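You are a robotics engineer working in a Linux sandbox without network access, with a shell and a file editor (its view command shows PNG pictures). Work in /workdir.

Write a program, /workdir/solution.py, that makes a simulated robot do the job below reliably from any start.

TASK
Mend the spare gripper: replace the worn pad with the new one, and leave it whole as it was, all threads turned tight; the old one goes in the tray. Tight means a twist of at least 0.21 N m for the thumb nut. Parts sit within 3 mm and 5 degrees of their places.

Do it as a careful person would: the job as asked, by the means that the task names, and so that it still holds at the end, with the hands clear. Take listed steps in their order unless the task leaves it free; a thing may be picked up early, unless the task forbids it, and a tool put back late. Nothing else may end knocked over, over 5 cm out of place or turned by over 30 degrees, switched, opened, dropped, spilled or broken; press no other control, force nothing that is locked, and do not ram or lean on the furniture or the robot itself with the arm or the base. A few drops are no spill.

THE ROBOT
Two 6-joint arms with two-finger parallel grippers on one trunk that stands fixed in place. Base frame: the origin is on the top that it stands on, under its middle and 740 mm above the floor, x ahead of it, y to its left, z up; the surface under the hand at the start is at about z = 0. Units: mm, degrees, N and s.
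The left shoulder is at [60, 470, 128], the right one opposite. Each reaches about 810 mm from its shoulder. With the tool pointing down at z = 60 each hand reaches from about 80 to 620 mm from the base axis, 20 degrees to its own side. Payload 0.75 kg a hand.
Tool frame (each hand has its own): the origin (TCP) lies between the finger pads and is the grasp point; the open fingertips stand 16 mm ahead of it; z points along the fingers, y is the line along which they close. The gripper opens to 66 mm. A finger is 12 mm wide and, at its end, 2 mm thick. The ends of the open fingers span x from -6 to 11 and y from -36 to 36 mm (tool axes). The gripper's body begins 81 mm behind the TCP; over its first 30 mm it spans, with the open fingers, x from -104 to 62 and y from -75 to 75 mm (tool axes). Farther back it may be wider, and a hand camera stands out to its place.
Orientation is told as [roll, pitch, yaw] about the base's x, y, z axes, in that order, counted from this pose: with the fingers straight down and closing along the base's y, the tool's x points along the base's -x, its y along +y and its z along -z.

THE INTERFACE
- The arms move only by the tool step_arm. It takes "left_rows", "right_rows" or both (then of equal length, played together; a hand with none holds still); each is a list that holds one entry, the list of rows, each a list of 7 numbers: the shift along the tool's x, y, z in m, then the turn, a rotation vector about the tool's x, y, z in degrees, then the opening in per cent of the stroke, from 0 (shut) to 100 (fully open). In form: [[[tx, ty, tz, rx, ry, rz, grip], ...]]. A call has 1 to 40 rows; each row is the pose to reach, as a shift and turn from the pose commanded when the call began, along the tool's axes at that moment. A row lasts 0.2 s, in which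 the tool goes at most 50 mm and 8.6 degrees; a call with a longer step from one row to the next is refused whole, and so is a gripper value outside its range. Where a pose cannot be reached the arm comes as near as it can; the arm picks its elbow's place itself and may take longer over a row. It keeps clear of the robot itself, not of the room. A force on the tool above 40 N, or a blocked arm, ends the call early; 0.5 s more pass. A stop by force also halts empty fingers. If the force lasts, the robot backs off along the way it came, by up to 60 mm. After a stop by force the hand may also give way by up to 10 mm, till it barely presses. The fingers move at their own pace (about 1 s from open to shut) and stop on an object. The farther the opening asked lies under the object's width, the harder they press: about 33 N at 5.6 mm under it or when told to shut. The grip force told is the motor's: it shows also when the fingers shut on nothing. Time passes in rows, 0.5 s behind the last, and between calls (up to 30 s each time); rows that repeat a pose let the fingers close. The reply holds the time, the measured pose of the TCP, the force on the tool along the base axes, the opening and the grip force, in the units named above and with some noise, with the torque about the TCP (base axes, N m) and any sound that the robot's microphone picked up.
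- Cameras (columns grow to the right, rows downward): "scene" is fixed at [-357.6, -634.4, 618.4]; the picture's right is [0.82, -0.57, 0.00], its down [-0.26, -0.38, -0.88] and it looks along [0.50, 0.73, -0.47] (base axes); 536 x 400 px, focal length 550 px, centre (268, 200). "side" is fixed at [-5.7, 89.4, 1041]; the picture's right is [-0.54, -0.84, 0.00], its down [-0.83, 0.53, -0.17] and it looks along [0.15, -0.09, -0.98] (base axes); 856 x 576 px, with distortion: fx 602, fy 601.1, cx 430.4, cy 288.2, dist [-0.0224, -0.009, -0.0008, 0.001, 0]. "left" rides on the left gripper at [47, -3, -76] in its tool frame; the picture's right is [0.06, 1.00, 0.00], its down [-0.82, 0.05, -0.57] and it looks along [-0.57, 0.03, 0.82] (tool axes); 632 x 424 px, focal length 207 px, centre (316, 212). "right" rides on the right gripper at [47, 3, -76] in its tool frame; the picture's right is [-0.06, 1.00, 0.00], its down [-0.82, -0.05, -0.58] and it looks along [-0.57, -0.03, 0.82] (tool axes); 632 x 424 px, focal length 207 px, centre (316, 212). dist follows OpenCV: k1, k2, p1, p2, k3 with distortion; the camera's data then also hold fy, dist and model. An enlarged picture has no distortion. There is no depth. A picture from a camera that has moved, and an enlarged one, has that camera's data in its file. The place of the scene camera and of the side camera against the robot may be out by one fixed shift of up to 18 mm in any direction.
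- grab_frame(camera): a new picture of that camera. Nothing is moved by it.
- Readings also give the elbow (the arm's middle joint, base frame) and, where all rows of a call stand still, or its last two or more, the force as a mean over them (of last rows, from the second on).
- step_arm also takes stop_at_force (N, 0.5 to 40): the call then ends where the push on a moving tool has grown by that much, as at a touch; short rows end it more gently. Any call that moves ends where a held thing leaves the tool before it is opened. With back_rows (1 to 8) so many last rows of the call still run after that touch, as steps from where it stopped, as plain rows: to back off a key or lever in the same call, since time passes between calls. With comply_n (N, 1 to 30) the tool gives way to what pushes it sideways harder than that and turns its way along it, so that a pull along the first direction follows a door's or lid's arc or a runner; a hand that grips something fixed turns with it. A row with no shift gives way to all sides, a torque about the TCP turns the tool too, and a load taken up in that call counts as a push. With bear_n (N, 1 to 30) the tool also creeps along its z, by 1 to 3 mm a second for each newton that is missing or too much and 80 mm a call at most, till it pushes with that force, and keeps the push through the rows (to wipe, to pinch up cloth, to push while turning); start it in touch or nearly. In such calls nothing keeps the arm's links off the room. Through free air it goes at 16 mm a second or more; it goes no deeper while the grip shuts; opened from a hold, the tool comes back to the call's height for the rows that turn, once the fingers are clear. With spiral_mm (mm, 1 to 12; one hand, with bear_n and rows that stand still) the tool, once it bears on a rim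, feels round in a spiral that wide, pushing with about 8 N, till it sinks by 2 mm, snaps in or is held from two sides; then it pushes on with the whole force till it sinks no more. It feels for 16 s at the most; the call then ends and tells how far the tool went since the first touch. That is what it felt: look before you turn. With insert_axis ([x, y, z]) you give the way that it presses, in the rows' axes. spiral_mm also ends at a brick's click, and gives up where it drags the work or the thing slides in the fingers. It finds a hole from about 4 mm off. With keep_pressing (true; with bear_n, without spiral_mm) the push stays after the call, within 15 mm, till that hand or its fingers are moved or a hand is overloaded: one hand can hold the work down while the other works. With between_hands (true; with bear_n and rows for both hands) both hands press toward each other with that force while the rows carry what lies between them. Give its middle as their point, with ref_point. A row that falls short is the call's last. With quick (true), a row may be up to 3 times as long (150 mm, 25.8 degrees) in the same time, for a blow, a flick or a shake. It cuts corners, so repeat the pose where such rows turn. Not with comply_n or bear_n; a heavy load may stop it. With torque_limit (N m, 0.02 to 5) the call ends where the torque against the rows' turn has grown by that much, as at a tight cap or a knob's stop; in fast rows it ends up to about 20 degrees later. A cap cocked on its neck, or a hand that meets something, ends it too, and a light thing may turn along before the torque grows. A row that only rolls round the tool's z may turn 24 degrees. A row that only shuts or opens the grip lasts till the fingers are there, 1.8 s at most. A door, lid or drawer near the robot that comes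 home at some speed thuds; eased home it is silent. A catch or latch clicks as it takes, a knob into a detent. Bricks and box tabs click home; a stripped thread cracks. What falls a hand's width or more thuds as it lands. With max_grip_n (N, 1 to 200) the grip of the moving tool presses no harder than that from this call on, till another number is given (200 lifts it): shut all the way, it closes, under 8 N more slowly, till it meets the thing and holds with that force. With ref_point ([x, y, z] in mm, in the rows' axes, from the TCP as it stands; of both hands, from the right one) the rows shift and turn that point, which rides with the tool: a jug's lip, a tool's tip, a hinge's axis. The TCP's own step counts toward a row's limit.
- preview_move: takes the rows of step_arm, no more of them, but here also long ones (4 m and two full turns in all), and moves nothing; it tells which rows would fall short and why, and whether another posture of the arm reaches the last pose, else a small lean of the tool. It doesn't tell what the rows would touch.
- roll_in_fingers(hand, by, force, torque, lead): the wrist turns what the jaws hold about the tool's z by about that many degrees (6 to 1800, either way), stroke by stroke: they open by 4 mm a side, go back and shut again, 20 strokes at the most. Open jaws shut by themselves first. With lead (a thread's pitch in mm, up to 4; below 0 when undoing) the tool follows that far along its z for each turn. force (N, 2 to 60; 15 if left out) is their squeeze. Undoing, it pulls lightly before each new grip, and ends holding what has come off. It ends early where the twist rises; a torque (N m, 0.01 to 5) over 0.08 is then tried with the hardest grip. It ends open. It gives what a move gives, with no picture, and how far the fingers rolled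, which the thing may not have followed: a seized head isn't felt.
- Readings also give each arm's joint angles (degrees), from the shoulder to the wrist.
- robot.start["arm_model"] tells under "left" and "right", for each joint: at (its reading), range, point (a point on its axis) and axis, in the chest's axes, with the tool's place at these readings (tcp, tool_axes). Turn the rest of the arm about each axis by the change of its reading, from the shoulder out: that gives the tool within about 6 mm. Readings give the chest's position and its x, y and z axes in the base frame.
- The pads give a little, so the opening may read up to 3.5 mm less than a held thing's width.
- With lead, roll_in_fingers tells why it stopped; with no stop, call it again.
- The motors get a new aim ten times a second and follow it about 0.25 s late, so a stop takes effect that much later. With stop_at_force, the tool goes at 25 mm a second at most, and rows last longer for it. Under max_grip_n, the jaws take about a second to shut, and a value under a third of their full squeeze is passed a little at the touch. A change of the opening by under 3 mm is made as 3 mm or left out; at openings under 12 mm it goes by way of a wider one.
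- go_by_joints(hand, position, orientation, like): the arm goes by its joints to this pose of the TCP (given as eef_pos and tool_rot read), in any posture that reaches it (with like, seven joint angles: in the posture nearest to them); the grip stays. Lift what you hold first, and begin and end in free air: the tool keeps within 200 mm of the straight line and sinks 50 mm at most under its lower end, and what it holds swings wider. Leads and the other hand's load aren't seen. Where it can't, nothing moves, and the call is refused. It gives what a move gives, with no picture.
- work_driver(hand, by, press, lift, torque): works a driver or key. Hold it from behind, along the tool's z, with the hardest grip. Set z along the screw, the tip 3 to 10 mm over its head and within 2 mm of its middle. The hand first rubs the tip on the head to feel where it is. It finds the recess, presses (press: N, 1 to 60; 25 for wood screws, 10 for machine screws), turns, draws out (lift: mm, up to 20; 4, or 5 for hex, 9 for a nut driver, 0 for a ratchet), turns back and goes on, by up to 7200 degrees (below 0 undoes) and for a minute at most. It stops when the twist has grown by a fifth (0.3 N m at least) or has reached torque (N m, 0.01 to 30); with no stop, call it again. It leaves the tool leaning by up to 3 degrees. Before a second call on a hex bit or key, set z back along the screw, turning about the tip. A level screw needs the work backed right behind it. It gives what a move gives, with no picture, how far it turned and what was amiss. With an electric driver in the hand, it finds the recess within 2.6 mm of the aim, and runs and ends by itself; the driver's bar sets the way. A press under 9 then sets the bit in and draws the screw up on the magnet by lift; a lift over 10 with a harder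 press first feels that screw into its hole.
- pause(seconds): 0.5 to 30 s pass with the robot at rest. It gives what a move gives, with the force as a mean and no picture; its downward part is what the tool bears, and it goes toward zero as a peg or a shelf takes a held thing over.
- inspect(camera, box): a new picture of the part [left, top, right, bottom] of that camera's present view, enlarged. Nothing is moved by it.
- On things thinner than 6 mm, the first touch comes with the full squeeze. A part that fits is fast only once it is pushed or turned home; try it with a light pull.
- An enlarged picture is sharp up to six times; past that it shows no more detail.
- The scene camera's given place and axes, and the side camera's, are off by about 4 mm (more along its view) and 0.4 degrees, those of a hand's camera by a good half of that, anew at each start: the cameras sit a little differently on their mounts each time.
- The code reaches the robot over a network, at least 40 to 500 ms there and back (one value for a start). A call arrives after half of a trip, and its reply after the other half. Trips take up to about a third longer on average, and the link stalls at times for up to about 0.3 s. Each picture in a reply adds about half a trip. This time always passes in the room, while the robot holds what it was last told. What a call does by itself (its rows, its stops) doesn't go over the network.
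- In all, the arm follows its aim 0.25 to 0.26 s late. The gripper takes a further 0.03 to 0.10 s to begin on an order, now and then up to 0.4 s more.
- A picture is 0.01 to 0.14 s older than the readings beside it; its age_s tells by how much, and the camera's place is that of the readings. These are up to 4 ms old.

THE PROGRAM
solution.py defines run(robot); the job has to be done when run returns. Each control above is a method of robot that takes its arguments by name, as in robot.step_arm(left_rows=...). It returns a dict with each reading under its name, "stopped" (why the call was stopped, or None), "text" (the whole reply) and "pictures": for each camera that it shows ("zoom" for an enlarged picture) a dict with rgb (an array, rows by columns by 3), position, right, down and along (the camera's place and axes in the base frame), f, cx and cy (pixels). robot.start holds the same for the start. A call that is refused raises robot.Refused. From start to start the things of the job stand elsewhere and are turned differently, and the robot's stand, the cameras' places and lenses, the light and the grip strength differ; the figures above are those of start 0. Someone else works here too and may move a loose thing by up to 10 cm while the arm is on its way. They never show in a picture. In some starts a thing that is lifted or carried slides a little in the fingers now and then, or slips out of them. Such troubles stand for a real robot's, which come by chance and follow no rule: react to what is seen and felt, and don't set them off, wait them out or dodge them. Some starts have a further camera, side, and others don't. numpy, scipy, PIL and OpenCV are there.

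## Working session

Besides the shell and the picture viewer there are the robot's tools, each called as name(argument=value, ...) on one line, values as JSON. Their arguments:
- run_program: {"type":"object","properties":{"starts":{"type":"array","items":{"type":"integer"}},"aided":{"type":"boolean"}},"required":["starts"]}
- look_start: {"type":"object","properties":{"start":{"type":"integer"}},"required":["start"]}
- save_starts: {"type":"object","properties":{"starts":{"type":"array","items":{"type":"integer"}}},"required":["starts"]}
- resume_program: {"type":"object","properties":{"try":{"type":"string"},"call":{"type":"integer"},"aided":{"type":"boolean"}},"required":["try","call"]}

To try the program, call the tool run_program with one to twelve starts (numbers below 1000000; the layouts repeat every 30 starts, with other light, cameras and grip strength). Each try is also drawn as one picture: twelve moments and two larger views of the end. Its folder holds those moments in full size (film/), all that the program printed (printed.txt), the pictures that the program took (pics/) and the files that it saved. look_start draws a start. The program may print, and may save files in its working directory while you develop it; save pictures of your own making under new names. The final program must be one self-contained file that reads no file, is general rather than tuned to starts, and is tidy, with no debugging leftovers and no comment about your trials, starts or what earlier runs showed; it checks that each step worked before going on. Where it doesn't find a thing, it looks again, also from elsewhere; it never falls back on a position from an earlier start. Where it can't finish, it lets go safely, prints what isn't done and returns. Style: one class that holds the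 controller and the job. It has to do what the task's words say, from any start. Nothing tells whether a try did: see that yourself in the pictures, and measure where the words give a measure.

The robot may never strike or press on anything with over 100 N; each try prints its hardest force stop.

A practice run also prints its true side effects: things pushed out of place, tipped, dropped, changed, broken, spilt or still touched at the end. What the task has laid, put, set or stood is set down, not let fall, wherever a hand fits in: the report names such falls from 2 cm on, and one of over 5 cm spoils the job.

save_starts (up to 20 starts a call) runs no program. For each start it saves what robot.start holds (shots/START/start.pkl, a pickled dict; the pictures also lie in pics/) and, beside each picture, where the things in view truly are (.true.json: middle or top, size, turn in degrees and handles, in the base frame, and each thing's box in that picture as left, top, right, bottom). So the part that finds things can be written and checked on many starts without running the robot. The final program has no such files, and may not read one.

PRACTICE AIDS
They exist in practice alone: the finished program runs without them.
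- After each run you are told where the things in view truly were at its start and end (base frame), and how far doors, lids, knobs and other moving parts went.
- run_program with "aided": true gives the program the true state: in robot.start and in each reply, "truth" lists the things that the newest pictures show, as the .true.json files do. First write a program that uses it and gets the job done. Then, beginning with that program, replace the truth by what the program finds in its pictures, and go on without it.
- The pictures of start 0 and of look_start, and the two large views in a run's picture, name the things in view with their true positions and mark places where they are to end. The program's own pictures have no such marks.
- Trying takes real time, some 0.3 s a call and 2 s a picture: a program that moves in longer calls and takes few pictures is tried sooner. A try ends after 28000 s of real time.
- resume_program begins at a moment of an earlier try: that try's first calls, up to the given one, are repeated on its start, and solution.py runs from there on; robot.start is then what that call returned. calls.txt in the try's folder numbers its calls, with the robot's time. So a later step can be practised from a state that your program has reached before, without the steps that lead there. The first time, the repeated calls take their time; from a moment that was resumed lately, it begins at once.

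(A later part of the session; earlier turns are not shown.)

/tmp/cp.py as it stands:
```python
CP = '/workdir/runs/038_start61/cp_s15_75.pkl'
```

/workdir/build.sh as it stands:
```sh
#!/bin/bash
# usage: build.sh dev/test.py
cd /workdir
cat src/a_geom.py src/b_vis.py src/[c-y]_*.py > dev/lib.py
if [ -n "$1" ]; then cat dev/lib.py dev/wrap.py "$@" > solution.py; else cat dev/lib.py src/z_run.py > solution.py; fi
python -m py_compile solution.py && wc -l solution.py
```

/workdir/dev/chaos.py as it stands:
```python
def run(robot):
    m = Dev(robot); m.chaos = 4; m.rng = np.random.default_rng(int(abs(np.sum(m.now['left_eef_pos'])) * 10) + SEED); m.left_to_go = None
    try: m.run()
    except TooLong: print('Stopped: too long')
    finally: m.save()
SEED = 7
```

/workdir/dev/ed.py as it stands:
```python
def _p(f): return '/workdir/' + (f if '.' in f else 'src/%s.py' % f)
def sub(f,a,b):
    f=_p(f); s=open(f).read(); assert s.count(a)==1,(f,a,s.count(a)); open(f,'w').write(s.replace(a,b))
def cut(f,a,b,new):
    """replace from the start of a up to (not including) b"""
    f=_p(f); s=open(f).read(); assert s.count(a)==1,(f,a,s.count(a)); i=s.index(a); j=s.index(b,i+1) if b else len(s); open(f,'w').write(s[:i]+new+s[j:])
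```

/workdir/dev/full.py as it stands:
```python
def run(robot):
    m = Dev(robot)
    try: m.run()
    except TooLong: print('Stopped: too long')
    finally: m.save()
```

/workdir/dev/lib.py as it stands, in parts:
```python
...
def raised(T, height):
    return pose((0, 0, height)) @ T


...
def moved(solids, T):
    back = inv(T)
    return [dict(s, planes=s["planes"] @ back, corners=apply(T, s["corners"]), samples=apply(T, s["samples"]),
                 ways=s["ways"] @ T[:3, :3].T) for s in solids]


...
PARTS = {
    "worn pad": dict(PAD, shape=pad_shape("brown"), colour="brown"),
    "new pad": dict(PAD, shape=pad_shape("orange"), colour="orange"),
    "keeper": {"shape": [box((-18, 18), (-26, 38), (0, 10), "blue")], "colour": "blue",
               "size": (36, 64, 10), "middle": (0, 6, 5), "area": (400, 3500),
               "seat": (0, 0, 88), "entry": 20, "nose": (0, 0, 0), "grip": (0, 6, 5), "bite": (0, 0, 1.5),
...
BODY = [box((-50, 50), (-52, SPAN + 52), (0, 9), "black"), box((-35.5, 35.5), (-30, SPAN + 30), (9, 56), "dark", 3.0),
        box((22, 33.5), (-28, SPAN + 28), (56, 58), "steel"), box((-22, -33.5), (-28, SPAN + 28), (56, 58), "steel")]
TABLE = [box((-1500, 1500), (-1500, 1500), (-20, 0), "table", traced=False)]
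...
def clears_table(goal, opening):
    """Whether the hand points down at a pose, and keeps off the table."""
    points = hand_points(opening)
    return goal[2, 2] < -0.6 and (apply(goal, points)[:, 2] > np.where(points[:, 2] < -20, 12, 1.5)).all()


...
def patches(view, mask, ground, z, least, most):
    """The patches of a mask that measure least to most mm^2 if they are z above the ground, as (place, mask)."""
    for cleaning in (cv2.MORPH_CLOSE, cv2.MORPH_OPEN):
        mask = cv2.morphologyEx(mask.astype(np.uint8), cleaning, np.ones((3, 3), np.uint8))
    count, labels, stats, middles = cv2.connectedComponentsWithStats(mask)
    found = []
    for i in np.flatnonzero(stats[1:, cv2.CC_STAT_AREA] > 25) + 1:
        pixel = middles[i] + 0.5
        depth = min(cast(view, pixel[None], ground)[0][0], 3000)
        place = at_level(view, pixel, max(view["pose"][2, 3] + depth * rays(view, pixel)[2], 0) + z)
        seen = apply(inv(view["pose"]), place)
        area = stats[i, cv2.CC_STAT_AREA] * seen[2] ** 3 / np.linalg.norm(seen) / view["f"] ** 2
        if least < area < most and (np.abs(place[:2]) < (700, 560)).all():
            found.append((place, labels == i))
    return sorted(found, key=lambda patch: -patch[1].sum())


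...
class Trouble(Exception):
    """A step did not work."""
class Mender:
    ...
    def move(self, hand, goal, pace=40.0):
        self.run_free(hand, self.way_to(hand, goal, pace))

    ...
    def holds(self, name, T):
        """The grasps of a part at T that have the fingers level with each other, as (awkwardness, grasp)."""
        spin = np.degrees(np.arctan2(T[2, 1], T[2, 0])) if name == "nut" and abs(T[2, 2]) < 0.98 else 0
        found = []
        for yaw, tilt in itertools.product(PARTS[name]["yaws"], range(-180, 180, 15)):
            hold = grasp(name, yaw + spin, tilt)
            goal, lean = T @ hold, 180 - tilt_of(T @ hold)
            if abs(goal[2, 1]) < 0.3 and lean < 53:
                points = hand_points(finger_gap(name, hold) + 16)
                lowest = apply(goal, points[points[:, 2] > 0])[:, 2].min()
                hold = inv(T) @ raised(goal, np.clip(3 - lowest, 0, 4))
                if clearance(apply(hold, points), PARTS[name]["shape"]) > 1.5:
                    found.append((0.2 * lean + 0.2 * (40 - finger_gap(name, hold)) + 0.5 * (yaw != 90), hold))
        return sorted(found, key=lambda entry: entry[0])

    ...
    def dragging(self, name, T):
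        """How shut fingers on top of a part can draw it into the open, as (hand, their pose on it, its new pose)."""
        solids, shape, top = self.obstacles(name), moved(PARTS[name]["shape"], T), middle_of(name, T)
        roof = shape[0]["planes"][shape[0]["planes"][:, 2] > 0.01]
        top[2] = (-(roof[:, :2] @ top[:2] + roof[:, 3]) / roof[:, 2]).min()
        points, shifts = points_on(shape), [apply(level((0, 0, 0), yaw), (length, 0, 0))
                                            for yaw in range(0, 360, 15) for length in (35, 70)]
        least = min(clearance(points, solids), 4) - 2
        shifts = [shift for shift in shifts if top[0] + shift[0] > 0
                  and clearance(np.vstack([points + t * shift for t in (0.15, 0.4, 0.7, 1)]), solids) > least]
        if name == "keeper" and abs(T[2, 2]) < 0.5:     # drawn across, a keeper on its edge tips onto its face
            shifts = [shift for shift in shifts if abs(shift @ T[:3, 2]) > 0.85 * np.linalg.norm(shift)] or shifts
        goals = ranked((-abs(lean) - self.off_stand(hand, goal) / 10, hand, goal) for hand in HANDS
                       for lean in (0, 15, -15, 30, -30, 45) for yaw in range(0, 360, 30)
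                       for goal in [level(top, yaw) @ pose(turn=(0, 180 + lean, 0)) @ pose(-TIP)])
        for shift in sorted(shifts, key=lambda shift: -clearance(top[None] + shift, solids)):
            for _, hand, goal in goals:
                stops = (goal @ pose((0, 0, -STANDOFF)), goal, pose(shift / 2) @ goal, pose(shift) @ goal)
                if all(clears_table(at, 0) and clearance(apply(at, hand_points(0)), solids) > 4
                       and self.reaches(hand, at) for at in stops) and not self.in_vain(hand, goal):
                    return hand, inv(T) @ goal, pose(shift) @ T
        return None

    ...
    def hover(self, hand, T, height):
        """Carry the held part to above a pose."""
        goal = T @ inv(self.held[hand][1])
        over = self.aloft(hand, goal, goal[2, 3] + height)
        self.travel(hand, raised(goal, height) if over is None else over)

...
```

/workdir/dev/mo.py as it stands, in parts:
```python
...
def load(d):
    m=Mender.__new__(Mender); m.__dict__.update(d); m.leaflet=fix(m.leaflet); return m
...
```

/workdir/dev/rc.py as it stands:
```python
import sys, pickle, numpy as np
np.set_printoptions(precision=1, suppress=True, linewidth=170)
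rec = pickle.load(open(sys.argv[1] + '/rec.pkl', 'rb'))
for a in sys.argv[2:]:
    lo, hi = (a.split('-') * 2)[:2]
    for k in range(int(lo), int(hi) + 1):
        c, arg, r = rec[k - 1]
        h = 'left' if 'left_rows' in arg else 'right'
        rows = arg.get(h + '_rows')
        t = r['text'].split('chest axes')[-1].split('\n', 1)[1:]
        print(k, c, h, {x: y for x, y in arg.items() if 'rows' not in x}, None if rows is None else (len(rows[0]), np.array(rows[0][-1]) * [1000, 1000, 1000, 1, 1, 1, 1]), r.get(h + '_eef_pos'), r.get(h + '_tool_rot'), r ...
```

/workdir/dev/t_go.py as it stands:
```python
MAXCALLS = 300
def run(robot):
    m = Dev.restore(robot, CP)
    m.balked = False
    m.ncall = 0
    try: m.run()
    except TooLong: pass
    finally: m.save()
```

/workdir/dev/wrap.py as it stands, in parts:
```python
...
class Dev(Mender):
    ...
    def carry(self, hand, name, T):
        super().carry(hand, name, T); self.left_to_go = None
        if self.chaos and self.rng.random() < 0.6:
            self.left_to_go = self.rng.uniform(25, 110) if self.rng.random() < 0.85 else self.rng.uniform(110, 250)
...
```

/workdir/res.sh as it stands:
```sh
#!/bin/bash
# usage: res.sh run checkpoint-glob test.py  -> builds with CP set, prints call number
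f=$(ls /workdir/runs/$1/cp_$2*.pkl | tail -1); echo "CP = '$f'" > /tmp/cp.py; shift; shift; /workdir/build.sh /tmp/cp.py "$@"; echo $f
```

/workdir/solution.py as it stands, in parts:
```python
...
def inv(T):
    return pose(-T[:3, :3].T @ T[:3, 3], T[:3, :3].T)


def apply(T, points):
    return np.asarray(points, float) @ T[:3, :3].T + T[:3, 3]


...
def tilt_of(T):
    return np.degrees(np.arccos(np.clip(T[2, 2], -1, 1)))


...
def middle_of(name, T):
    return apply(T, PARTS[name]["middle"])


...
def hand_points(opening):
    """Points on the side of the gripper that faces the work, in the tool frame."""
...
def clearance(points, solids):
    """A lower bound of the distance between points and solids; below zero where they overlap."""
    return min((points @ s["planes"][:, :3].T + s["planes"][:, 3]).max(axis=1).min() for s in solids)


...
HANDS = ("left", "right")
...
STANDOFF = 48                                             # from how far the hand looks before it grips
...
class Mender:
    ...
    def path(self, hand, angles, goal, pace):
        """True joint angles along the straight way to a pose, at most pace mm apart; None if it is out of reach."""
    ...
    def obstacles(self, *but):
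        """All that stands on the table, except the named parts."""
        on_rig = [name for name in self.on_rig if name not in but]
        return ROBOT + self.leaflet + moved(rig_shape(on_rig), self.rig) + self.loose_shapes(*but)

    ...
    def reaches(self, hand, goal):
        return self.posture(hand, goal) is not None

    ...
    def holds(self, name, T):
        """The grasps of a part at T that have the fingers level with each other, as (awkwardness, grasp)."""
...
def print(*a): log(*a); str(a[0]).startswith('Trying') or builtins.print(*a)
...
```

```bash
cd /workdir && grep "next_grip\|truth worn\|STOP\|lower\|TROUBLE\|DROP" runs/040_start109/log.txt | cut -c1-170 | sed -n '5,60p'; python dev/rc.py runs/040_start109 134-141 | cut -c1-330
```

```text
TROUBLE 120 the worn pad has slipped (let fall)
     truth worn pad [168.0, 10.0, 69.0] -90.0 90 mine-true [-5.14  2.03  1.06] yaw 33.3 tilt 87.4
  next_grip worn pad right DRAG 1s yaw -87 tilt 87 (array([ 92.63, -13.64,  62.38]), 'tilt 87')
     truth worn pad [168.0, 10.0, 69.0] -90.0 90 mine-true [-4.48  2.62 -0.28] yaw 45.4 tilt 88.3
  next_grip worn pad right DRAG 1s yaw -89 tilt 88 (array([ 93.22, -13.17,  61.43]), 'tilt 88')
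  lower 1 [ -1.14  -1.05 -13.42  -1.1    0.28  -0.  ] F [-0.2, -4.8, 17.5] None
  STOP 139 it did not get where it was sent [-0.1, -0.1, 0.8]
     truth worn pad [168.0, 11.0, 69.0] -11.0 90 mine-true [-5.08  2.04  1.5 ] yaw -18.7 tilt 88.5
  next_grip worn pad right DRAG 1s yaw 23 tilt 89 (array([ 92.28, -12.77,  63.33]), 'tilt 89')
     truth worn pad [168.0, 11.0, 69.0] -11.0 90 mine-true [-5.43  1.79  1.55] yaw -26.4 tilt 88.0
  next_grip worn pad right DRAG 1s yaw 11 tilt 88 (array([ 92.06, -12.96,  63.17]), 'tilt 88')
     truth worn pad [168.0, 11.0, 69.0] -11.0 90 mine-true [-5.53  2.16  0.26] yaw -61.0 tilt 88.7
  next_grip worn pad right DRAG 1s yaw 24 tilt 89 (array([ 92.16, -12.68,  62.18]), 'tilt 89')
  next_grip worn pad right DRAG 1s yaw 24 tilt 89 (array([ 92.16, -12.68,  62.18]), 'tilt 89')
  lower 1 [-0.05 -2.06 -5.44 -0.95  0.14  0.12] F [-0.2, 2.6, 4.1] None
  STOP 187 it did not get where it was sent [0.3, 0.4, 1.2]
     truth worn pad [168.0, 7.0, 69.0] -80.0 90 mine-true [-5.22  1.58 -0.04] yaw 29.5 tilt 89.0
  next_grip worn pad right DRAG 1s yaw -91 tilt 76 (array([ 92.37, -17.29,  62.  ]), 'tilt 89')
     truth worn pad [168.0, 7.0, 69.0] -80.0 90 mine-true [-5.32  1.49 -0.84] yaw 14.9 tilt 89.0
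  next_grip worn pad right DRAG 1s yaw -91 tilt 76 (array([ 91.86, -17.38,  61.21]), 'tilt 89')
  lower 7 [-1.42 -3.84 -2.11 -1.05  0.4  -0.02] F [1.6, 2.4, 4.4] None
  STOP 214 it did not get where it was sent [0.7, 0.2, 0.5]
     truth worn pad [170.0, 4.0, 69.0] -23.0 90 mine-true [-6.15  2.4  -0.22] yaw -44.1 tilt 89.4
  next_grip worn pad right DRAG 1s yaw 89 tilt 82 (array([ 93.44, -19.54,  62.02]), 'tilt 89')
     truth worn pad [170.0, 4.0, 69.0] -23.0 90 mine-true [-5.43  2.32 -0.12] yaw -53.5 tilt 89.6
  next_grip worn pad right DRAG 1s yaw 89 tilt 90 (array([ 94.17, -19.63,  62.21]), 'tilt 90')
  STOP 234 stopped in row 5 (right hand): the force on the tool changed by as much as was asked; the commanded pose now lies on the row's line, as far along as the tool g
  lower 1 [  1.68  -0.58 -13.28  -0.63  -0.04  -0.48] F [0.5, -1.1, 1.4] stopped in row 5 (right hand): the force on the tool changed by as much as was asked; the command
  STOP 235 it did not get where it was sent [-0.3, -0.2, 0.6]
     truth worn pad [168.0, 5.0, 69.0] -100.0 90 mine-true [-5.21  1.79 -0.49] yaw 7.9 tilt 89.4
  next_grip worn pad right DRAG 1s yaw 90 tilt 76 (array([ 92.42, -19.13,  61.71]), 'tilt 89')
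     truth worn pad [168.0, 5.0, 69.0] -100.0 90 mine-true [-5.11  1.83 -0.55] yaw 1.7 tilt 89.7
  next_grip worn pad right DRAG 1s yaw 90 tilt 77 (array([ 92.6 , -19.13,  61.81]), 'tilt 90')
  lower 1 [ -1.37  -3.68 -11.72  -1.99   0.36   0.16] F [3.2, 10.2, 9.2] None
  STOP 256 it did not get where it was sent [0.7, 0.0, 0.2]
     truth worn pad [168.0, 4.0, 69.0] -156.0 90 mine-true [-5.46  2.5   0.4 ] yaw 170.1 tilt 90.3
  next_grip worn pad right DRAG 1s yaw -91 tilt 103 (array([ 92.2 , -19.53,  63.03]), 'tilt 90')
     truth worn pad [168.0, 4.0, 69.0] -156.0 90 mine-true [-4.69  2.02  0.47] yaw 171.4 tilt 90.3
  next_grip worn pad right DRAG 1s yaw -91 tilt 103 (array([ 92.84, -20.  ,  63.09]), 'tilt 90')
  lower 1 [  0.13  -1.69 -14.15  -1.31   0.27  -0.21] F [-1.3, -5.8, 19.0] None
  STOP 277 it did not get where it was sent [-0.2, -0.7, 1.0]
     truth worn pad [171.0, 12.0, 69.0] -62.0 90 mine-true [-5.03  2.43 -0.33] yaw 4.4 tilt 88.6
  next_grip worn pad right DRAG 1s yaw -159 tilt 89 (array([235.6 , -11.39,  61.53]), 'tilt 89')
     truth worn pad [171.0, 12.0, 69.0] -62.0 90 mine-true [-5.25  2.31 -0.8 ] yaw -10.7 tilt 88.7
  next_grip worn pad right DRAG 1s yaw -126 tilt 89 (array([234.88, -11.52,  61.12]), 'tilt 89')
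  lower 1 [  1.14  -0.36 -13.8   -0.84  -0.06  -0.02] F [-2.4, -5.7, 22.0] None
  STOP 300 it did not get where it was sent [-0.3, -0.1, 1.1]
     truth worn pad [167.0, 15.0, 72.0] 0.0 90 mine-true [-5.01  2.39  0.26] yaw -5.9 tilt 88.9
  next_grip worn pad right DRAG 1s yaw 78 tilt 82 (array([91.05, -8.49, 65.36]), 'tilt 89')
     truth worn pad [167.0, 15.0, 72.0] 0.0 90 mine-true [-4.7   2.32 -0.19] yaw -5.1 tilt 89.1
  next_grip worn pad right DRAG 1s yaw -27 tilt 89 (array([91.31, -8.58, 64.98]), 'tilt 89')
  next_grip worn pad right DRAG 1s yaw -27 tilt 89 (array([91.31, -8.58, 64.98]), 'tilt 89')
     truth worn pad [167.0, 15.0, 72.0] 0.0 90 mine-true [-4.73  2.91  0.2 ] yaw -4.5 tilt 89.2
  next_grip worn pad right DRAG 1s yaw 79 tilt 82 (array([91.23, -8.  , 65.44]), 'tilt 89')
  next_grip worn pad right DRAG 1s yaw 79 tilt 82 (array([91.23, -8.  , 65.44]), 'tilt 89')
     truth worn pad [167.0, 15.0, 72.0] 0.0 90 mine-true [-4.77  2.51 -0.23] yaw -3.8 tilt 89.3
134 grab_frame right {'camera': 'right'} None None None None None None 
135 inspect right {'camera': 'right', 'box': [217, 72, 419, 208]} None None None None None None 
136 step_arm right {} (2, array([0., 0., 0., 0., 0., 0., 0.])) [166.9, 13.8, 131.5] [1.0, -1.2, -28.2] [-1.3, -1.2, 0.2] 0.0 None 
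137 step_arm right {} (8, array([ 2.6, -1. , 37.7, -0. , -0.3, -0.6,  0. ])) [168.6, 15.1, 96.6] [1.3, -1.5, -27.7] [0.1, 0.0, 5.6] 0.0 None 
138 step_arm right {'stop_at_force': 15} (6, array([ 2. , -1.1, 10.7,  0.1,  0.4,  0.4,  0. ])) [168.8, 16.0, 96.9] [2.4, -1.1, -27.8] [-0.2, -4.8, 17.5] 0.0 None 
139 step_arm right {'bear_n': 5, 'insert_axis': [-0.0052701300995098505, -0.019034130951054787, 0.9998049447705651]} (23, array([ 62.3, -33.7, -21.1,  -0.7,   0.3,  -0.1,   0. ])) [97.3, 14.9, 69.5] [2.4, -0.9, -27.9] [-0.1, -0.1, 0.8] 0.0 None 
140 step_arm right {} (13, array([ -0.2,   3.9, -51.3,  -0.7,   0.2,   0.2,   0. ])) [95.8, 12.7, 104.0] [0.9, -1.4, -27.8] [-0.6, 0.9, -1.3] 0.0 None 
141 step_arm right {} (26, array([-111.3,  -49. , -110.4,    1.8,    1.1, -119.8,  100. ])) [166.0, -79.8, 221.4] [-1.5, 0.4, 91.7] [0.9, 2.3, 1.1] 65.5 None 
```

```bash
cd /workdir && grep "next_grip\|truth worn\|STOP\|lower\|TROUBLE\|DROP" runs/040_start108/log.txt | cut -c1-170 | sed -n '12,62p';  grep -v "^  fit\|settle" runs/040_start108/log.txt | grep -B8 -A3 "STOP 552" | cut -c1-230; python dev/rc.py runs/040_start108 548-554 | cut -c1-220
```

```text
  next_grip worn pad right DRAG 1s yaw -91 tilt 104 (array([248.34,  42.06,  62.6 ]), 'tilt 89')
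     truth worn pad [320.0, 60.0, 69.0] -8.0 90 mine-true [-1.72  7.25  1.74] yaw -49.1 tilt 88.5
  next_grip worn pad right DRAG 1s yaw -91 tilt 103 (array([247.85,  41.43,  63.55]), 'tilt 88')
  lower 1 [ -1.84   1.39 -12.54  -0.63   0.28   0.32] F [-1.8, -5.6, 8.6] None
  STOP 180 it did not get where it was sent [1.5, 3.0, -0.3]
     truth worn pad [321.0, 64.0, 72.0] 179.0 90 mine-true [-1.89  7.68 -0.03] yaw 0.6 tilt 90.1
  next_grip worn pad right DRAG 1s yaw -80 tilt 97 (array([390.22,  45.67,  65.6 ]), 'tilt 90')
     truth worn pad [321.0, 64.0, 72.0] 179.0 90 mine-true [-2.4   7.1   2.61] yaw 1.6 tilt 89.9
  next_grip worn pad right DRAG 1s yaw -81 tilt 97 (array([389.78,  45.11,  68.18]), 'tilt 90')
  lower 1 [ 3.16 -2.6  -9.86 -0.96  0.28 -0.22] F [-1.7, -2.5, 4.3] None
     truth worn pad [397.0, 33.0, 19.0] 1.0 90 mine-true [-1.21  8.02  1.42] yaw 1.2 tilt 90.0
  next_grip worn pad right DRAG 1s yaw 152 tilt 105 (array([391.09, -20.19,  23.51]), 'tilt 90')
     truth worn pad [397.0, 33.0, 19.0] 1.0 90 mine-true [-0.82  7.69  0.99] yaw 0.9 tilt 90.2
  next_grip worn pad right DRAG 1s yaw 152 tilt 105 (array([391.34, -20.48,  23.14]), 'tilt 90')
  lower 3 [-3.23  0.5  -0.34 -0.34  0.05  0.4 ] F [-1.0, -0.2, 4.4] None
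     truth worn pad [396.0, -1.0, 19.0] -4.0 90 mine-true [0.28 8.8  1.09] yaw 1.1 tilt 89.8
  next_grip worn pad right DRAG 1s yaw 152 tilt 105 (array([449.82, -52.88,  23.04]), 'tilt 90')
     truth worn pad [396.0, -1.0, 19.0] -4.0 90 mine-true [0.27 8.34 1.2 ] yaw 1.3 tilt 89.7
  next_grip worn pad right DRAG 1s yaw 153 tilt 105 (array([449.82, -53.35,  23.07]), 'tilt 90')
  lower 3 [-0.93  2.09 -0.91  0.18 -0.3   0.32] F [-0.6, -0.5, 4.7] None
  STOP 249 it did not get where it was sent [-5.8, -5.9, 7.8]
     truth worn pad [388.0, -3.0, 20.0] -4.0 90 mine-true [0.31 8.89 1.37] yaw 1.2 tilt 90.5
  next_grip worn pad right DRAG 0s yaw 180 tilt 90 (array([441.16, -54.76,  21.55]), 'tilt 90')
     truth worn pad [388.0, -3.0, 20.0] -4.0 90 mine-true [ 0.04 10.12  3.39] yaw 0.7 tilt 90.5
  next_grip worn pad right DRAG 0s yaw 180 tilt 90 (array([440.68, -53.46,  23.6 ]), 'tilt 90')
  lower 8 [-2.06 -0.96  3.22 -0.56  0.08 -0.14] F [0.4, 1.1, 6.1] None
  STOP 278 it did not get where it was sent [-0.3, 0.0, 0.6]
     truth worn pad [398.0, -16.0, 19.0] -4.0 90 mine-true [0.33 9.3  0.85] yaw 1.8 tilt 89.6
  next_grip worn pad right DRAG 0s yaw 153 tilt 90 (array([452.12, -67.46,  22.72]), 'tilt 90')
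     truth worn pad [398.0, -16.0, 19.0] -4.0 90 mine-true [0.82 9.24 1.21] yaw 1.9 tilt 89.6
  next_grip worn pad right DRAG 0s yaw 153 tilt 90 (array([452.61, -67.52,  23.03]), 'tilt 90')
  lower 3 [-0.92  1.46 -0.28  0.31  0.09 -0.16] F [0.3, 0.3, 4.4] None
     truth worn pad [458.0, -52.0, 19.0] -4.0 90 mine-true [ 0.87 10.32  0.91] yaw 1.2 tilt 90.1
  next_grip worn pad right DRAG 0s yaw 152 tilt 105 (array([ 470.  , -134.99,   22.99]), 'tilt 90')
     truth worn pad [458.0, -52.0, 19.0] -4.0 90 mine-true [0.84 9.87 1.42] yaw 1.3 tilt 89.9
  next_grip worn pad right DRAG 0s yaw 152 tilt 105 (array([ 469.98, -135.45,   23.4 ]), 'tilt 90')
  lower 6 [-8.16  8.32  3.63  0.42 -0.37  0.64] F [-1.6, -2.0, 4.8] None
  STOP 325 it did not get where it was sent [2.6, 7.2, 4.9]
     truth worn pad [442.0, -48.0, 20.0] -20.0 90 mine-true [0.98 9.03 0.83] yaw 1.5 tilt 89.9
  next_grip worn pad left GRIP 1s yaw 180 tilt 45 (array([ 182., -160.,    0.]), 'tilt 0')
     truth worn pad [442.0, -48.0, 20.0] -20.0 90 mine-true [3.52 8.24 4.01] yaw 1.2 tilt 89.6
  next_grip worn pad left GRIP 1s yaw 180 tilt 45 (array([ 182., -160.,    0.]), 'tilt 0')
     truth worn pad [440.0, -47.0, 44.0] -19.0 90 mine-true [2.61 7.83 3.05] yaw 0.6 tilt 90.7
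     truth worn pad [440.0, -47.0, 52.0] -18.0 89 mine-true [2.23 7.98 3.22] yaw -0.3 tilt 90.5
     truth worn pad [439.0, -47.0, 55.0] -18.0 89 mine-true [3.26 8.07 3.3 ] yaw 0.0 tilt 90.6
DROP worn pad [442.11 -20.11 109.14]
TROUBLE 360 the worn pad has slipped (let fall)
     truth worn pad [438.0, -41.0, 20.0] -14.0 90 mine-true [2.76 7.92 2.98] yaw 0.7 tilt 90.1
  next_grip worn pad left GRIP 1s yaw -0 tilt 60 (array([198.34, -95.52,   3.13]), 'tilt 10')
     truth worn pad [438.0, -41.0, 20.0] -14.0 90 mine-true [2.07 8.4  3.32] yaw 0.6 tilt 90.4
  next_grip worn pad left GRIP 1s yaw 0 tilt 60 (array([198.34, -95.52,   3.13]), 'tilt 10')
  holes keeper 0.00 0.00 tilt 1 
  held True keeper [0.01 7.18 5.76] tool z in part [-0.    0.5  -0.87] open 35.4
     truth keeper [240.0, 46.0, 44.0] 113.0 179 mine-true [ 1.51  4.48 -0.55] yaw 1.0 tilt 0.8
  holes keeper 0.00 0.00 tilt 2 
  held True keeper [0.02 7.17 5.88] tool z in part [ 0.    0.5  -0.87] open 35.4
     truth keeper [211.0, -102.0, 60.0] 178.0 178 mine-true [5.2  3.5  0.42] yaw 1.1 tilt 1.8
  sink 1 [ 0.14 -0.21 -0.19 -0.   -0.1  -0.1 ] over floor 10.0 F [-0.4, -0.5, 6.0]
  lower 2 [-1.36 -0.61 -0.05 -0.29 -0.53  0.39] F [-0.4, -0.5, 6.0] None
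  STOP 552 it did not get where it was sent [0.8, -1.7, -1.6]
TROUBLE 552 the left arm was stopped: it did not get where it was sent
=== checkpoint t40 552 t 1426.4 real 2424
Trying again: the left arm was stopped: it did not get where it was sent.
548 step_arm left {'stop_at_force': 15} (3, array([ 9. , -1.7,  3.8,  0.5, -0.3,  0.3,  0. ])) [206.5, -107.6, 19.4] [-0.9, -28.9, -2.0] [-0.5, 0.6, 3.5] 35.4 None 
549 step_arm left {'stop_at_force': 15} (1, array([-6.1,  1.6,  3.1, -0.3,  0.7,  0. ,  0. ])) [206.6, -107.8, 19.2] [-0.9, -29.0, -2.1] [-0.4, -0.5, 6.0] 35.4 None 
550 step_arm left {} (2, array([ 0. ,  0. ,  0. ,  0. ,  0. ,  0. , 75.8])) [206.6, -107.9, 19.3] [-0.9, -29.0, -2.2] [-0.3, 1.0, -0.4] 50.2 None 
551 preview_move left {} (1, array([-24.6,   0.1, -43.5,   0. ,   0. ,   0. , 100. ])) None None None None None 
552 step_arm left {} (14, array([-31.2,  -3.3, -57.4,   1.4,  -0.3,  -0.1,  75.8])) [205.8, -107.0, 62.7] [0.2, -28.2, -3.1] [0.8, -1.7, -1.6] 50.2 None 
553 step_arm left {} (2, array([ 0. ,  0. ,  0. ,  0. ,  0. ,  0. , 94.2])) [205.9, -106.8, 63.2] [0.2, -28.2, -3.1] [0.6, -0.2, -0.5] 62.4 None 
554 preview_move left {} (1, array([-21.5,   0.9, -39.5,   0. ,   0. ,   0. , 100. ])) None None None None None 
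```

```bash
cd /workdir && ./build.sh dev/full.py && cat > /tmp/t2.py <<'EOF'
import sys, pickle, glob, time
sys.path.insert(0,'/workdir')
import numpy as np
from solution import *
np.set_printoptions(precision=1, suppress=True)
name='worn pad'
for run in sys.argv[1:]:
  for f in sorted(glob.glob(f'runs/{run}/cp_s*'), key=lambda f:int(f.split('_')[-1][:-4])):
    m = Mender.__new__(Mender); m.__dict__.update(pickle.load(open(f,'rb')))
    if name not in m.loose or middle_of(name,m.loose[name])[2]<50: continue
    T=m.loose[name]; L=inv(m.rig)@T; m.vain=[]
    print(f.split('/')[-1], 'middle in rig', middle_of(name,L), 'x axis', L[:3,0], 'z axis', L[:3,2], 'up', L[2,:3])
    solids=m.obstacles(name); out=[]
    for a,h in m.holds(name,T):
        goal=T@h; pts=hand_points(48); P=apply(goal,np.vstack([pts,pts-(0,0,STANDOFF)]))
        c=[clearance(P,[s]) for s in solids]; k=int(np.argmin(c))
        out.append((min(c), round(180-tilt_of(goal)), apply(inv(m.rig),solids[k]['corners'].mean(axis=0)).round(), [m.reaches(x,goal) for x in HANDS]))
    for o in sorted(out,key=lambda o:-o[0])[:2]: print('     %.1f'%o[0],o[1:])
EOF
python /tmp/t2.py 040_start109 040_start104 040_start108
```

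```text
1948 solution.py
cp_s09_132.pkl middle in rig [-2.1 87.  65.5] x axis [ 1.  0. -0.] z axis [-0.  1.  0.] up [-0. -1.  0.]
     0.1 (3, array([28., 98., 57.]), [True, True])
     0.1 (3, array([28., 98., 57.]), [True, True])
cp_s11_153.pkl middle in rig [-2.2 87.9 66. ] x axis [ 1.  0. -0.] z axis [0. 1. 0.] up [-0. -1.  0.]
     -0.0 (32, array([ 0., 98., 32.]), [True, True])
     -0.1 (3, array([28., 98., 57.]), [True, True])
cp_s13_167.pkl middle in rig [-2.5 87.7 66. ] x axis [ 1.  0. -0.] z axis [-0.  1.  0.] up [-0. -1.  0.]
     0.1 (3, array([28., 98., 57.]), [True, True])
     0.1 (3, array([28., 98., 57.]), [True, True])
cp_s15_181.pkl middle in rig [-2.4 88.  64.7] x axis [ 1.  0. -0.] z axis [-0.  1.  0.] up [-0. -1.  0.]
     -0.3 (31, array([ 0., 98., 32.]), [True, True])
     -0.3 (31, array([-28.,  98.,  57.]), [True, True])
cp_s17_201.pkl middle in rig [-2.1 83.4 64.4] x axis [ 1.  0. -0.] z axis [-0.  1.  0.] up [-0. -1.  0.]
     -0.6 (31, array([ 0., 98., 32.]), [True, True])
     -0.7 (29, array([ 0., 98., 32.]), [True, False])
cp_s19_228.pkl middle in rig [-1.  81.2 64.3] x axis [ 1. -0. -0.] z axis [0. 1. 0.] up [-0. -1.  0.]
     -0.2 (16, array([-28.,  98.,  57.]), [True, True])
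     -0.3 (14, array([-28.,  98.,  57.]), [True, True])
cp_s21_249.pkl middle in rig [-2.  81.6 64. ] x axis [ 1. -0.  0.] z axis [0. 1. 0.] up [ 0. -1.  0.]
     -0.0 (14, array([28., 98., 57.]), [True, True])
     -0.1 (14, array([ 0., 98., 32.]), [True, True])
cp_s23_270.pkl middle in rig [-2.3 81.3 64.9] x axis [ 1.  0. -0.] z axis [-0.  1. -0.] up [-0. -1. -0.]
     -0.5 (30, array([ 0., 98., 32.]), [True, True])
     -0.7 (1, array([28., 98., 57.]), [True, True])
cp_s25_293.pkl middle in rig [ 1.  89.4 64.1] x axis [ 1.  0. -0.] z axis [-0.  1.  0.] up [-0. -1.  0.]
     -0.5 (16, array([-28.,  98.,  57.]), [True, True])
     -0.6 (16, array([-28.,  98.,  57.]), [True, True])
cp_s27_312.pkl middle in rig [-3.7 92.2 67.8] x axis [ 1.   0.  -0.2] z axis [-0.  1.  0.] up [-0.2 -1.   0. ]
     0.6 (10, array([ 0., 98., 32.]), [True, True])
     0.6 (10, array([ 0., 98., 32.]), [True, True])
cp_s28_315.pkl middle in rig [-3.4 92.2 67.4] x axis [ 1.   0.  -0.2] z axis [-0.  1.  0.] up [-0.2 -1.   0. ]
     0.1 (10, array([ 0., 98., 32.]), [True, True])
     0.1 (10, array([ 0., 98., 32.]), [True, True])
cp_s29_318.pkl middle in rig [-3.4 92.7 67.8] x axis [ 1.   0.  -0.2] z axis [-0.  1.  0.] up [-0.2 -1.   0. ]
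     0.5 (10, array([ 0., 98., 32.]), [True, True])
     0.5 (10, array([ 0., 98., 32.]), [True, True])
cp_s11_161.pkl middle in rig [ 0.5 48.1 87.3] x axis [ 1. -0. -0.] z axis [ 0. -0.  1.] up [-0.  0.  1.]
     9.5 (30, array([17., 31., 75.]), [True, False])
     8.9 (30, array([  0., 196., 110.]), [True, False])
cp_s14_185.pkl middle in rig [-0.4 94.4 64.6] x axis [ 1. -0. -0.] z axis [ 0.  1. -0.] up [-0. -1. -0.]
     -0.3 (16, array([-28.,  98.,  57.]), [True, False])
     -0.3 (16, array([-28.,  98.,  57.]), [True, False])
cp_s16_205.pkl middle in rig [-0.8 96.6 64.7] x axis [ 1. -0.  0.] z axis [0. 1. 0.] up [ 0. -1.  0.]
     -0.7 (15, array([28., 98., 57.]), [True, False])
     -0.8 (15, array([28., 98., 57.]), [True, True])
cp_s18_224.pkl middle in rig [  0.  101.2  64.6] x axis [ 1. -0.  0.] z axis [ 0.  1. -0.] up [ 0. -1. -0.]
     -0.5 (16, array([28., 98., 57.]), [True, False])
     -0.6 (16, array([28., 98., 57.]), [True, False])
cp_s19_228.pkl middle in rig [ -0.5 101.6  64.7] x axis [1. 0. 0.] z axis [-0.  1. -0.] up [ 0. -1. -0.]
     -0.6 (16, array([28., 98., 57.]), [True, False])
     -0.7 (30, array([-0., 98., 32.]), [True, True])
cp_s21_247.pkl middle in rig [ -1.3 100.6  65.1] x axis [ 1. -0.  0.] z axis [ 0.  1. -0.] up [ 0. -1. -0.]
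     -0.3 (29, array([-0., 98., 32.]), [True, True])
     -0.4 (1, array([-28.,  98.,  57.]), [True, True])
cp_s23_269.pkl middle in rig [ -1.2 103.8  65.2] x axis [ 1. -0.  0.] z axis [0. 1. 0.] up [ 0. -1.  0.]
     -0.2 (1, array([-28.,  98.,  57.]), [True, True])
     -0.2 (1, array([-28.,  98.,  57.]), [True, True])
cp_s25_289.pkl middle in rig [ -1.1 108.4  64.3] x axis [ 1. -0.  0.] z axis [ 0.  1. -0.] up [ 0. -1. -0.]
     -0.5 (15, array([28., 98., 57.]), [True, False])
     -0.6 (15, array([28., 98., 57.]), [True, True])
cp_s27_316.pkl middle in rig [ -0.3 100.1  64.8] x axis [ 1. -0.  0.] z axis [ 0.  1. -0.] up [ 0. -1. -0.]
     -0.7 (16, array([28., 98., 57.]), [True, False])
     -0.8 (29, array([-0., 98., 32.]), [True, True])
cp_s29_330.pkl middle in rig [ -0.3 100.1  65. ] x axis [ 1. -0. -0.] z axis [ 0.  1. -0.] up [-0. -1. -0.]
     -0.3 (30, array([-0., 98., 32.]), [True, True])
     -0.3 (1, array([28., 98., 57.]), [True, True])
cp_s31_349.pkl middle in rig [  2.3 102.6  64.8] x axis [ 1.  0. -0.] z axis [-0.  1. -0.] up [-0. -1. -0.]
     -0.6 (29, array([-0., 98., 32.]), [True, True])
     -0.7 (29, array([-0., 98., 32.]), [True, True])
cp_s33_369.pkl middle in rig [  2.8 106.4  64.6] x axis [ 1. -0.  0.] z axis [ 0.  1. -0.] up [ 0. -1. -0.]
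     -0.5 (30, array([-0., 98., 32.]), [True, False])
     -0.6 (0, array([-28.,  98.,  57.]), [True, False])
cp_s35_390.pkl middle in rig [ -3.2 107.6  68.2] x axis [ 1.  -0.  -0.2] z axis [ 0.  1. -0.] up [-0.2 -1.  -0. ]
     0.3 (10, array([28., 98., 57.]), [True, False])
     0.3 (10, array([28., 98., 57.]), [True, False])
cp_s14_173.pkl middle in rig [-0.3 87.3 65.2] x axis [ 1. -0. -0.] z axis [0. 1. 0.] up [-0. -1.  0.]
     -0.1 (2, array([28., 98., 57.]), [True, False])
     -0.1 (2, array([28., 98., 57.]), [True, False])
cp_s16_194.pkl middle in rig [ 0.9 91.  67.5] x axis [ 1.  -0.   0.2] z axis [ 0.  1. -0.] up [ 0.2 -1.  -0. ]
     -0.4 (9, array([-28.,  98.,  57.]), [True, False])
     -0.4 (9, array([-28.,  98.,  57.]), [True, False])
```

```bash
cd /workdir/dev && cat > /tmp/e1.py <<'EOF'
from ed import *
sub('e_plan', """        found = []
        for yaw, tilt in itertools.product(PARTS[name]["yaws"], range(-180, 180, 15)):
""", """        ground = TABLE + [s for s in moved(BODY, self.rig) if s["corners"][:, 2].max() < middle_of(name, T)[2] - 4]
        found = []
        for yaw, tilt in itertools.product(PARTS[name]["yaws"], range(-180, 180, 15)):
""")
sub('e_plan', """                lowest = apply(goal, points[points[:, 2] > 0])[:, 2].min()
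""", """                lowest = clearance(apply(goal, points[points[:, 2] > 0]), ground)
""")
sub('e_plan', """        solids, shape, top = self.obstacles(name), moved(PARTS[name]["shape"], T), middle_of(name, T)
""", """        solids, shape, top = self.obstacles(name), moved(PARTS[name]["shape"], T), apply(T, PARTS[name]["grip"])
""")
sub('f_job', """        goal = T @ inv(self.held[hand][1])
        self.move(hand, raised(goal, 12 if sure else 35), 12)
""", """        goal, opening = T @ inv(self.held[hand][1]), self.now[hand + "_opening"]
        if not clears_table(raised(goal, 5), opening) or clearance(apply(goal, hand_points(opening)), self.obstacles()) < -2:
            raise Trouble(f"the {name} has slid in the fingers")
        self.move(hand, raised(goal, 12 if sure else 35), 12)
""")
EOF
PYTHONPATH=. python /tmp/e1.py; cd /workdir; ./build.sh dev/full.py; python /tmp/t2.py 040_start109 040_start108 | head -50
```

```text
1951 solution.py
cp_s09_132.pkl middle in rig [-2.1 87.  65.5] x axis [ 1.  0. -0.] z axis [-0.  1.  0.] up [-0. -1.  0.]
     3.1 (3, array([28., 98., 57.]), [True, True])
     3.1 (12, array([28., 98., 57.]), [True, True])
cp_s11_153.pkl middle in rig [-2.2 87.9 66. ] x axis [ 1.  0. -0.] z axis [0. 1. 0.] up [-0. -1.  0.]
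     3.2 (3, array([28., 98., 57.]), [True, True])
     3.2 (3, array([28., 98., 57.]), [True, True])
cp_s13_167.pkl middle in rig [-2.5 87.7 66. ] x axis [ 1.  0. -0.] z axis [-0.  1.  0.] up [-0. -1.  0.]
     3.2 (3, array([28., 98., 57.]), [True, True])
     3.2 (13, array([28., 98., 57.]), [True, True])
cp_s15_181.pkl middle in rig [-2.4 88.  64.7] x axis [ 1.  0. -0.] z axis [-0.  1.  0.] up [-0. -1.  0.]
     3.0 (1, array([28., 98., 57.]), [True, True])
     3.0 (1, array([28., 98., 57.]), [True, True])
cp_s17_201.pkl middle in rig [-2.1 83.4 64.4] x axis [ 1.  0. -0.] z axis [-0.  1.  0.] up [-0. -1.  0.]
     3.1 (1, array([28., 98., 57.]), [True, True])
     3.1 (1, array([28., 98., 57.]), [True, True])
cp_s19_228.pkl middle in rig [-1.  81.2 64.3] x axis [ 1. -0. -0.] z axis [0. 1. 0.] up [-0. -1.  0.]
     3.0 (1, array([28., 98., 57.]), [True, True])
     3.0 (1, array([28., 98., 57.]), [True, True])
cp_s21_249.pkl middle in rig [-2.  81.6 64. ] x axis [ 1. -0.  0.] z axis [0. 1. 0.] up [ 0. -1.  0.]
     3.0 (1, array([-28.,  98.,  57.]), [True, True])
     3.0 (1, array([-28.,  98.,  57.]), [True, True])
cp_s23_270.pkl middle in rig [-2.3 81.3 64.9] x axis [ 1.  0. -0.] z axis [-0.  1. -0.] up [-0. -1. -0.]
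     3.1 (1, array([28., 98., 57.]), [True, True])
     3.1 (1, array([28., 98., 57.]), [True, True])
cp_s25_293.pkl middle in rig [ 1.  89.4 64.1] x axis [ 1.  0. -0.] z axis [-0.  1.  0.] up [-0. -1.  0.]
     2.8 (2, array([28., 98., 57.]), [True, True])
     2.8 (2, array([28., 98., 57.]), [True, True])
cp_s27_312.pkl middle in rig [-3.7 92.2 67.8] x axis [ 1.   0.  -0.2] z axis [-0.  1.  0.] up [-0.2 -1.   0. ]
     1.9 (10, array([28., 98., 57.]), [True, True])
     1.9 (10, array([28., 98., 57.]), [True, True])
cp_s28_315.pkl middle in rig [-3.4 92.2 67.4] x axis [ 1.   0.  -0.2] z axis [-0.  1.  0.] up [-0.2 -1.   0. ]
     1.7 (10, array([28., 98., 57.]), [True, True])
     1.7 (10, array([28., 98., 57.]), [True, True])
cp_s29_318.pkl middle in rig [-3.4 92.7 67.8] x axis [ 1.   0.  -0.2] z axis [-0.  1.  0.] up [-0.2 -1.   0. ]
     1.9 (10, array([28., 98., 57.]), [True, True])
     1.9 (10, array([28., 98., 57.]), [True, True])
cp_s14_173.pkl middle in rig [-0.3 87.3 65.2] x axis [ 1. -0. -0.] z axis [0. 1. 0.] up [-0. -1.  0.]
     3.1 (2, array([28., 98., 57.]), [True, False])
     3.1 (2, array([28., 98., 57.]), [True, False])
cp_s16_194.pkl middle in rig [ 0.9 91.  67.5] x axis [ 1.  -0.   0.2] z axis [ 0.  1. -0.] up [ 0.2 -1.  -0. ]
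     1.7 (9, array([-28.,  98.,  57.]), [True, False])
     1.7 (9, array([-28.,  98.,  57.]), [True, False])
```

```bash
cd /workdir/dev && cat > /tmp/e1.py <<'EOF'
from ed import *
sub('f_job', """        goal, opening = T @ inv(self.held[hand][1]), self.now[hand + "_opening"]
        if not clears_table(raised(goal, 5), opening) or clearance(apply(goal, hand_points(opening)), self.obstacles()) < -2:
""", """        goal, opening = T @ inv(self.held[hand][1]), self.now[hand + "_opening"]
        room = clearance(apply(goal, hand_points(opening)), self.obstacles())
        if room < -2 or not clears_table(raised(goal, 5), opening):
""")
EOF
PYTHONPATH=. python /tmp/e1.py; cd /workdir; sed -i 's/^MAXCALLS = 300/MAXCALLS = 60/' dev/t_go.py; sed -i 's/    m.ncall = 0/    m.ncall = 0; m.chaos = 0/' dev/t_go.py; ./res.sh 040_start109 s09 dev/t_go.py;  awk 'length>120' dev/lib.py
```

```text
1956 solution.py
/workdir/runs/040_start109/cp_s09_132.pkl
```

resume_program(try="040_start109", call=132, aided=true)

```text
start 109: the program ran to its end; ended at 392 s after 61 calls; force stops 0; side effects: none; picture: runs/041_start109/film.png
truly, at the start (base frame, mm): finger pad middle [170.0, 74.0, 88.0], turned 90.0 degrees; pad keeper middle [170.0, 112.0, 93.0], turned 90.0 degrees; new pad middle [70.0, 147.0, 26.0], turned 55.0 degrees; pad keeper middle [170.0, -72.0, 93.0], turned -90.0 degrees; thumb nut middle [170.0, 118.0, 107.0], turned -90.0 degrees; thumb nut middle [170.0, -78.0, 107.0], turned -90.0 degrees; worn pad middle [170.0, -34.0, 88.0], turned -90.0 degrees; scrap tray top [228.0, -249.0, 4.0], turned -97.0 degrees; leaflet middle [478.0, -67.0, 133.0], turned -84.0 degrees; tray middle [228.0, -249.0, 15.0], turned -97.0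 degrees; work gloves middle [502.0, 459.0, 13.0], turned -102.0 degrees
truly, at the end (base frame, mm): finger pad middle [170.0, 74.0, 88.0], turned 90.0 degrees; pad keeper middle [170.0, 112.0, 93.0], turned 90.0 degrees; new pad middle [73.0, 149.0, 26.0], turned 55.0 degrees; pad keeper middle [68.0, -262.0, 5.0], turned -89.0 degrees; thumb nut middle [170.0, 118.0, 107.0], turned -90.0 degrees; thumb nut middle [67.0, -183.0, 9.0], turned 15.0 degrees; worn pad middle [226.0, -246.0, 21.0], turned -4.0 degrees; scrap tray top [228.0, -249.0, 4.0], turned -97.0 degrees; tray middle [228.0, -249.0, 15.0], turned -97.0 degrees; leaflet middle [478.0, -67.0, 133.0], turned -84.0 degrees
```

```bash
cd /workdir && grep -v "^  fit" runs/041_start109/log.txt | cut -c1-200 | head -50
```

```text
=== checkpoint s10 0 t 246.0 real 302
STEP [] held {} loose {'tray': [223.0, -246.0, 0.0], 'new pad': [65.0, 144.0, 0.0], 'nut': [60.0, -180.0, 0.0], 'keeper': [60.0, -266.0, 0.0], 'worn pad': [163.0, -14.0, 62.0]} binned False
  next_grip worn pad right GRIP 0s yaw 90 tilt 90 None
  sight right worn pad (array([162.91, -13.92,  61.54]), 'yaw 32.1 tilt 87.5')
     truth worn pad [168.0, 10.0, 69.0] -90.0 90 mine-true [-4.81  1.77  0.18] yaw 32.1 tilt 87.5
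  next_grip worn pad right GRIP 0s yaw 90 tilt 90 None
  settle 0 [ 0.23 -0.3  -1.45  0.29  0.07  0.02]
  settle 0 [-0.07  0.52 -0.02  0.21  0.    0.19]
  held True worn pad [-0.14  0.93 35.5 ] tool z in part [-0.03  1.    0.04] open 39.0
     truth worn pad [168.0, 10.0, 103.0] 84.0 90 mine-true [-4.9   2.51  0.65] yaw -15.8 tilt 90.4
=== checkpoint s11 10 t 268.3 real 327
STEP [] held {'right': 'worn pad'} loose {'tray': [223.0, -246.0, 0.0], 'new pad': [65.0, 144.0, 0.0], 'nut': [60.0, -180.0, 0.0], 'keeper': [60.0, -266.0, 0.0]} binned False
  sight right tray (array([ 222.33, -245.72,    1.78]), 'yaw 82.7 tilt 0.0')
     truth tray [228.0, -249.0, 15.0] -97.0 0 mine-true [-5.67  3.28  1.78] yaw 89.7 tilt 0.0
  held True worn pad [-0.13  0.73 35.53] tool z in part [-0.02  1.    0.02] open 39.0
     truth worn pad [225.0, -245.0, 82.0] -53.0 89 mine-true [-5.07  1.39  1.17] yaw 12.0 tilt 88.9
  sink 3 [-0.04 -0.16 -2.87 -0.28  0.22 -0.01] over floor 9.5 F [0.4, -1.0, 3.7]
  lower 4 [-0.23 -0.81  0.51  0.27 -0.1   0.11] F [0.4, -1.0, 3.7] None
  sight right tray (array([ 222.16, -245.88,    1.45]), 'yaw 82.7 tilt 0.0')
     truth tray [228.0, -249.0, 15.0] -97.0 0 mine-true [-5.84  3.11  1.45] yaw 89.7 tilt 0.0
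=== checkpoint s12 26 t 297.8 real 357
STEP [] held {} loose {'new pad': [65.0, 144.0, 0.0], 'nut': [60.0, -180.0, 0.0], 'keeper': [60.0, -266.0, 0.0], 'worn pad': [247.0, -249.0, 16.0], 'tray': [222.0, -246.0, 1.0]} binned True
  next_grip new pad left GRIP 0s yaw -90 tilt 15 None
  sight left new pad (array([ 66.81, 145.96,   1.3 ]), 'yaw 144.5 tilt 0.1')
     truth new pad [70.0, 147.0, 26.0] 55.0 0 mine-true [0.56 4.21 1.31] yaw -0.5 tilt 0.1
  next_grip new pad left GRIP 0s yaw -90 tilt 0 None
  settle 0 [ 0.09 -0.07  0.21 -0.25  0.42 -0.14]
  settle 0 [-0.41  0.38 -0.1  -0.09  0.38 -0.15]
  held True new pad [-0.04 -0.67 31.72] tool z in part [ 0.  0. -1.] open 39.0
     truth new pad [72.0, 148.0, 64.0] 55.0 1 mine-true [0.25 3.79 1.26] yaw -0.2 tilt 1.4
=== checkpoint s13 36 t 321.4 real 377
STEP [] held {'left': 'new pad'} loose {'nut': [60.0, -180.0, 0.0], 'keeper': [60.0, -266.0, 0.0], 'worn pad': [247.0, -249.0, 16.0], 'tray': [222.0, -246.0, 1.0]} binned True
TROUBLE 37 the new pad has slipped out of the fingers
=== checkpoint t13 37 t 324.2 real 379
Trying again: the new pad has slipped out of the fingers.
=== checkpoint s14 39 t 328.9 real 382
STEP [] held {} loose {'nut': [60.0, -180.0, 0.0], 'keeper': [60.0, -266.0, 0.0], 'worn pad': [247.0, -249.0, 16.0], 'tray': [222.0, -246.0, 1.0]} binned True
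  make_out 0.91
  locate new pad [ 64.7  150.57  25.  ] (array([ 65.13, 147.03,  24.79]), 'yaw 144.9 tilt 0.2') 8 [0.91, 0.91, 0.55, 0.55] cpu 17 fit 22
     truth new pad [73.0, 149.0, 26.0] 55.0 0 mine-true [-5.28  1.71 -0.19] yaw -0.1 tilt 0.2
=== checkpoint s15 51 t 360.1 real 425
STEP [] held {} loose {'nut': [60.0, -180.0, 0.0], 'keeper': [60.0, -266.0, 0.0], 'worn pad': [247.0, -249.0, 16.0], 'tray': [222.0, -246.0, 1.0], 'new pad': [64.0, 145.0, -0.0]} binned True
  next_grip new pad left GRIP 0s yaw -90 tilt 15 None
  sight left new pad (array([ 70.33, 148.1 ,   1.19]), 'yaw 144.9 tilt 0.1')
     truth new pad [73.0, 149.0, 26.0] 55.0 0 mine-true [1.06 4.37 1.2 ] yaw -0.1 tilt 0.1
  next_grip new pad left GRIP 0s yaw -90 tilt 15 None
  settle 2 [ 0.35 -1.32 -1.57 -0.7   0.58 -0.13]
FAILED too long
```

```bash
cd /workdir && sed -i "s/if self.chaos and self.rng.random() < 0.6:/if self.chaos and self.rng.random() < (0.7 if name == 'new pad' else 0.2 if 'worn pad' in self.on_rig else 0.45):/" dev/wrap.py && sed -i 's/^SEED = 7/SEED = 11/' dev/chaos.py && ./build.sh dev/chaos.py
```

```text
1953 solution.py
```

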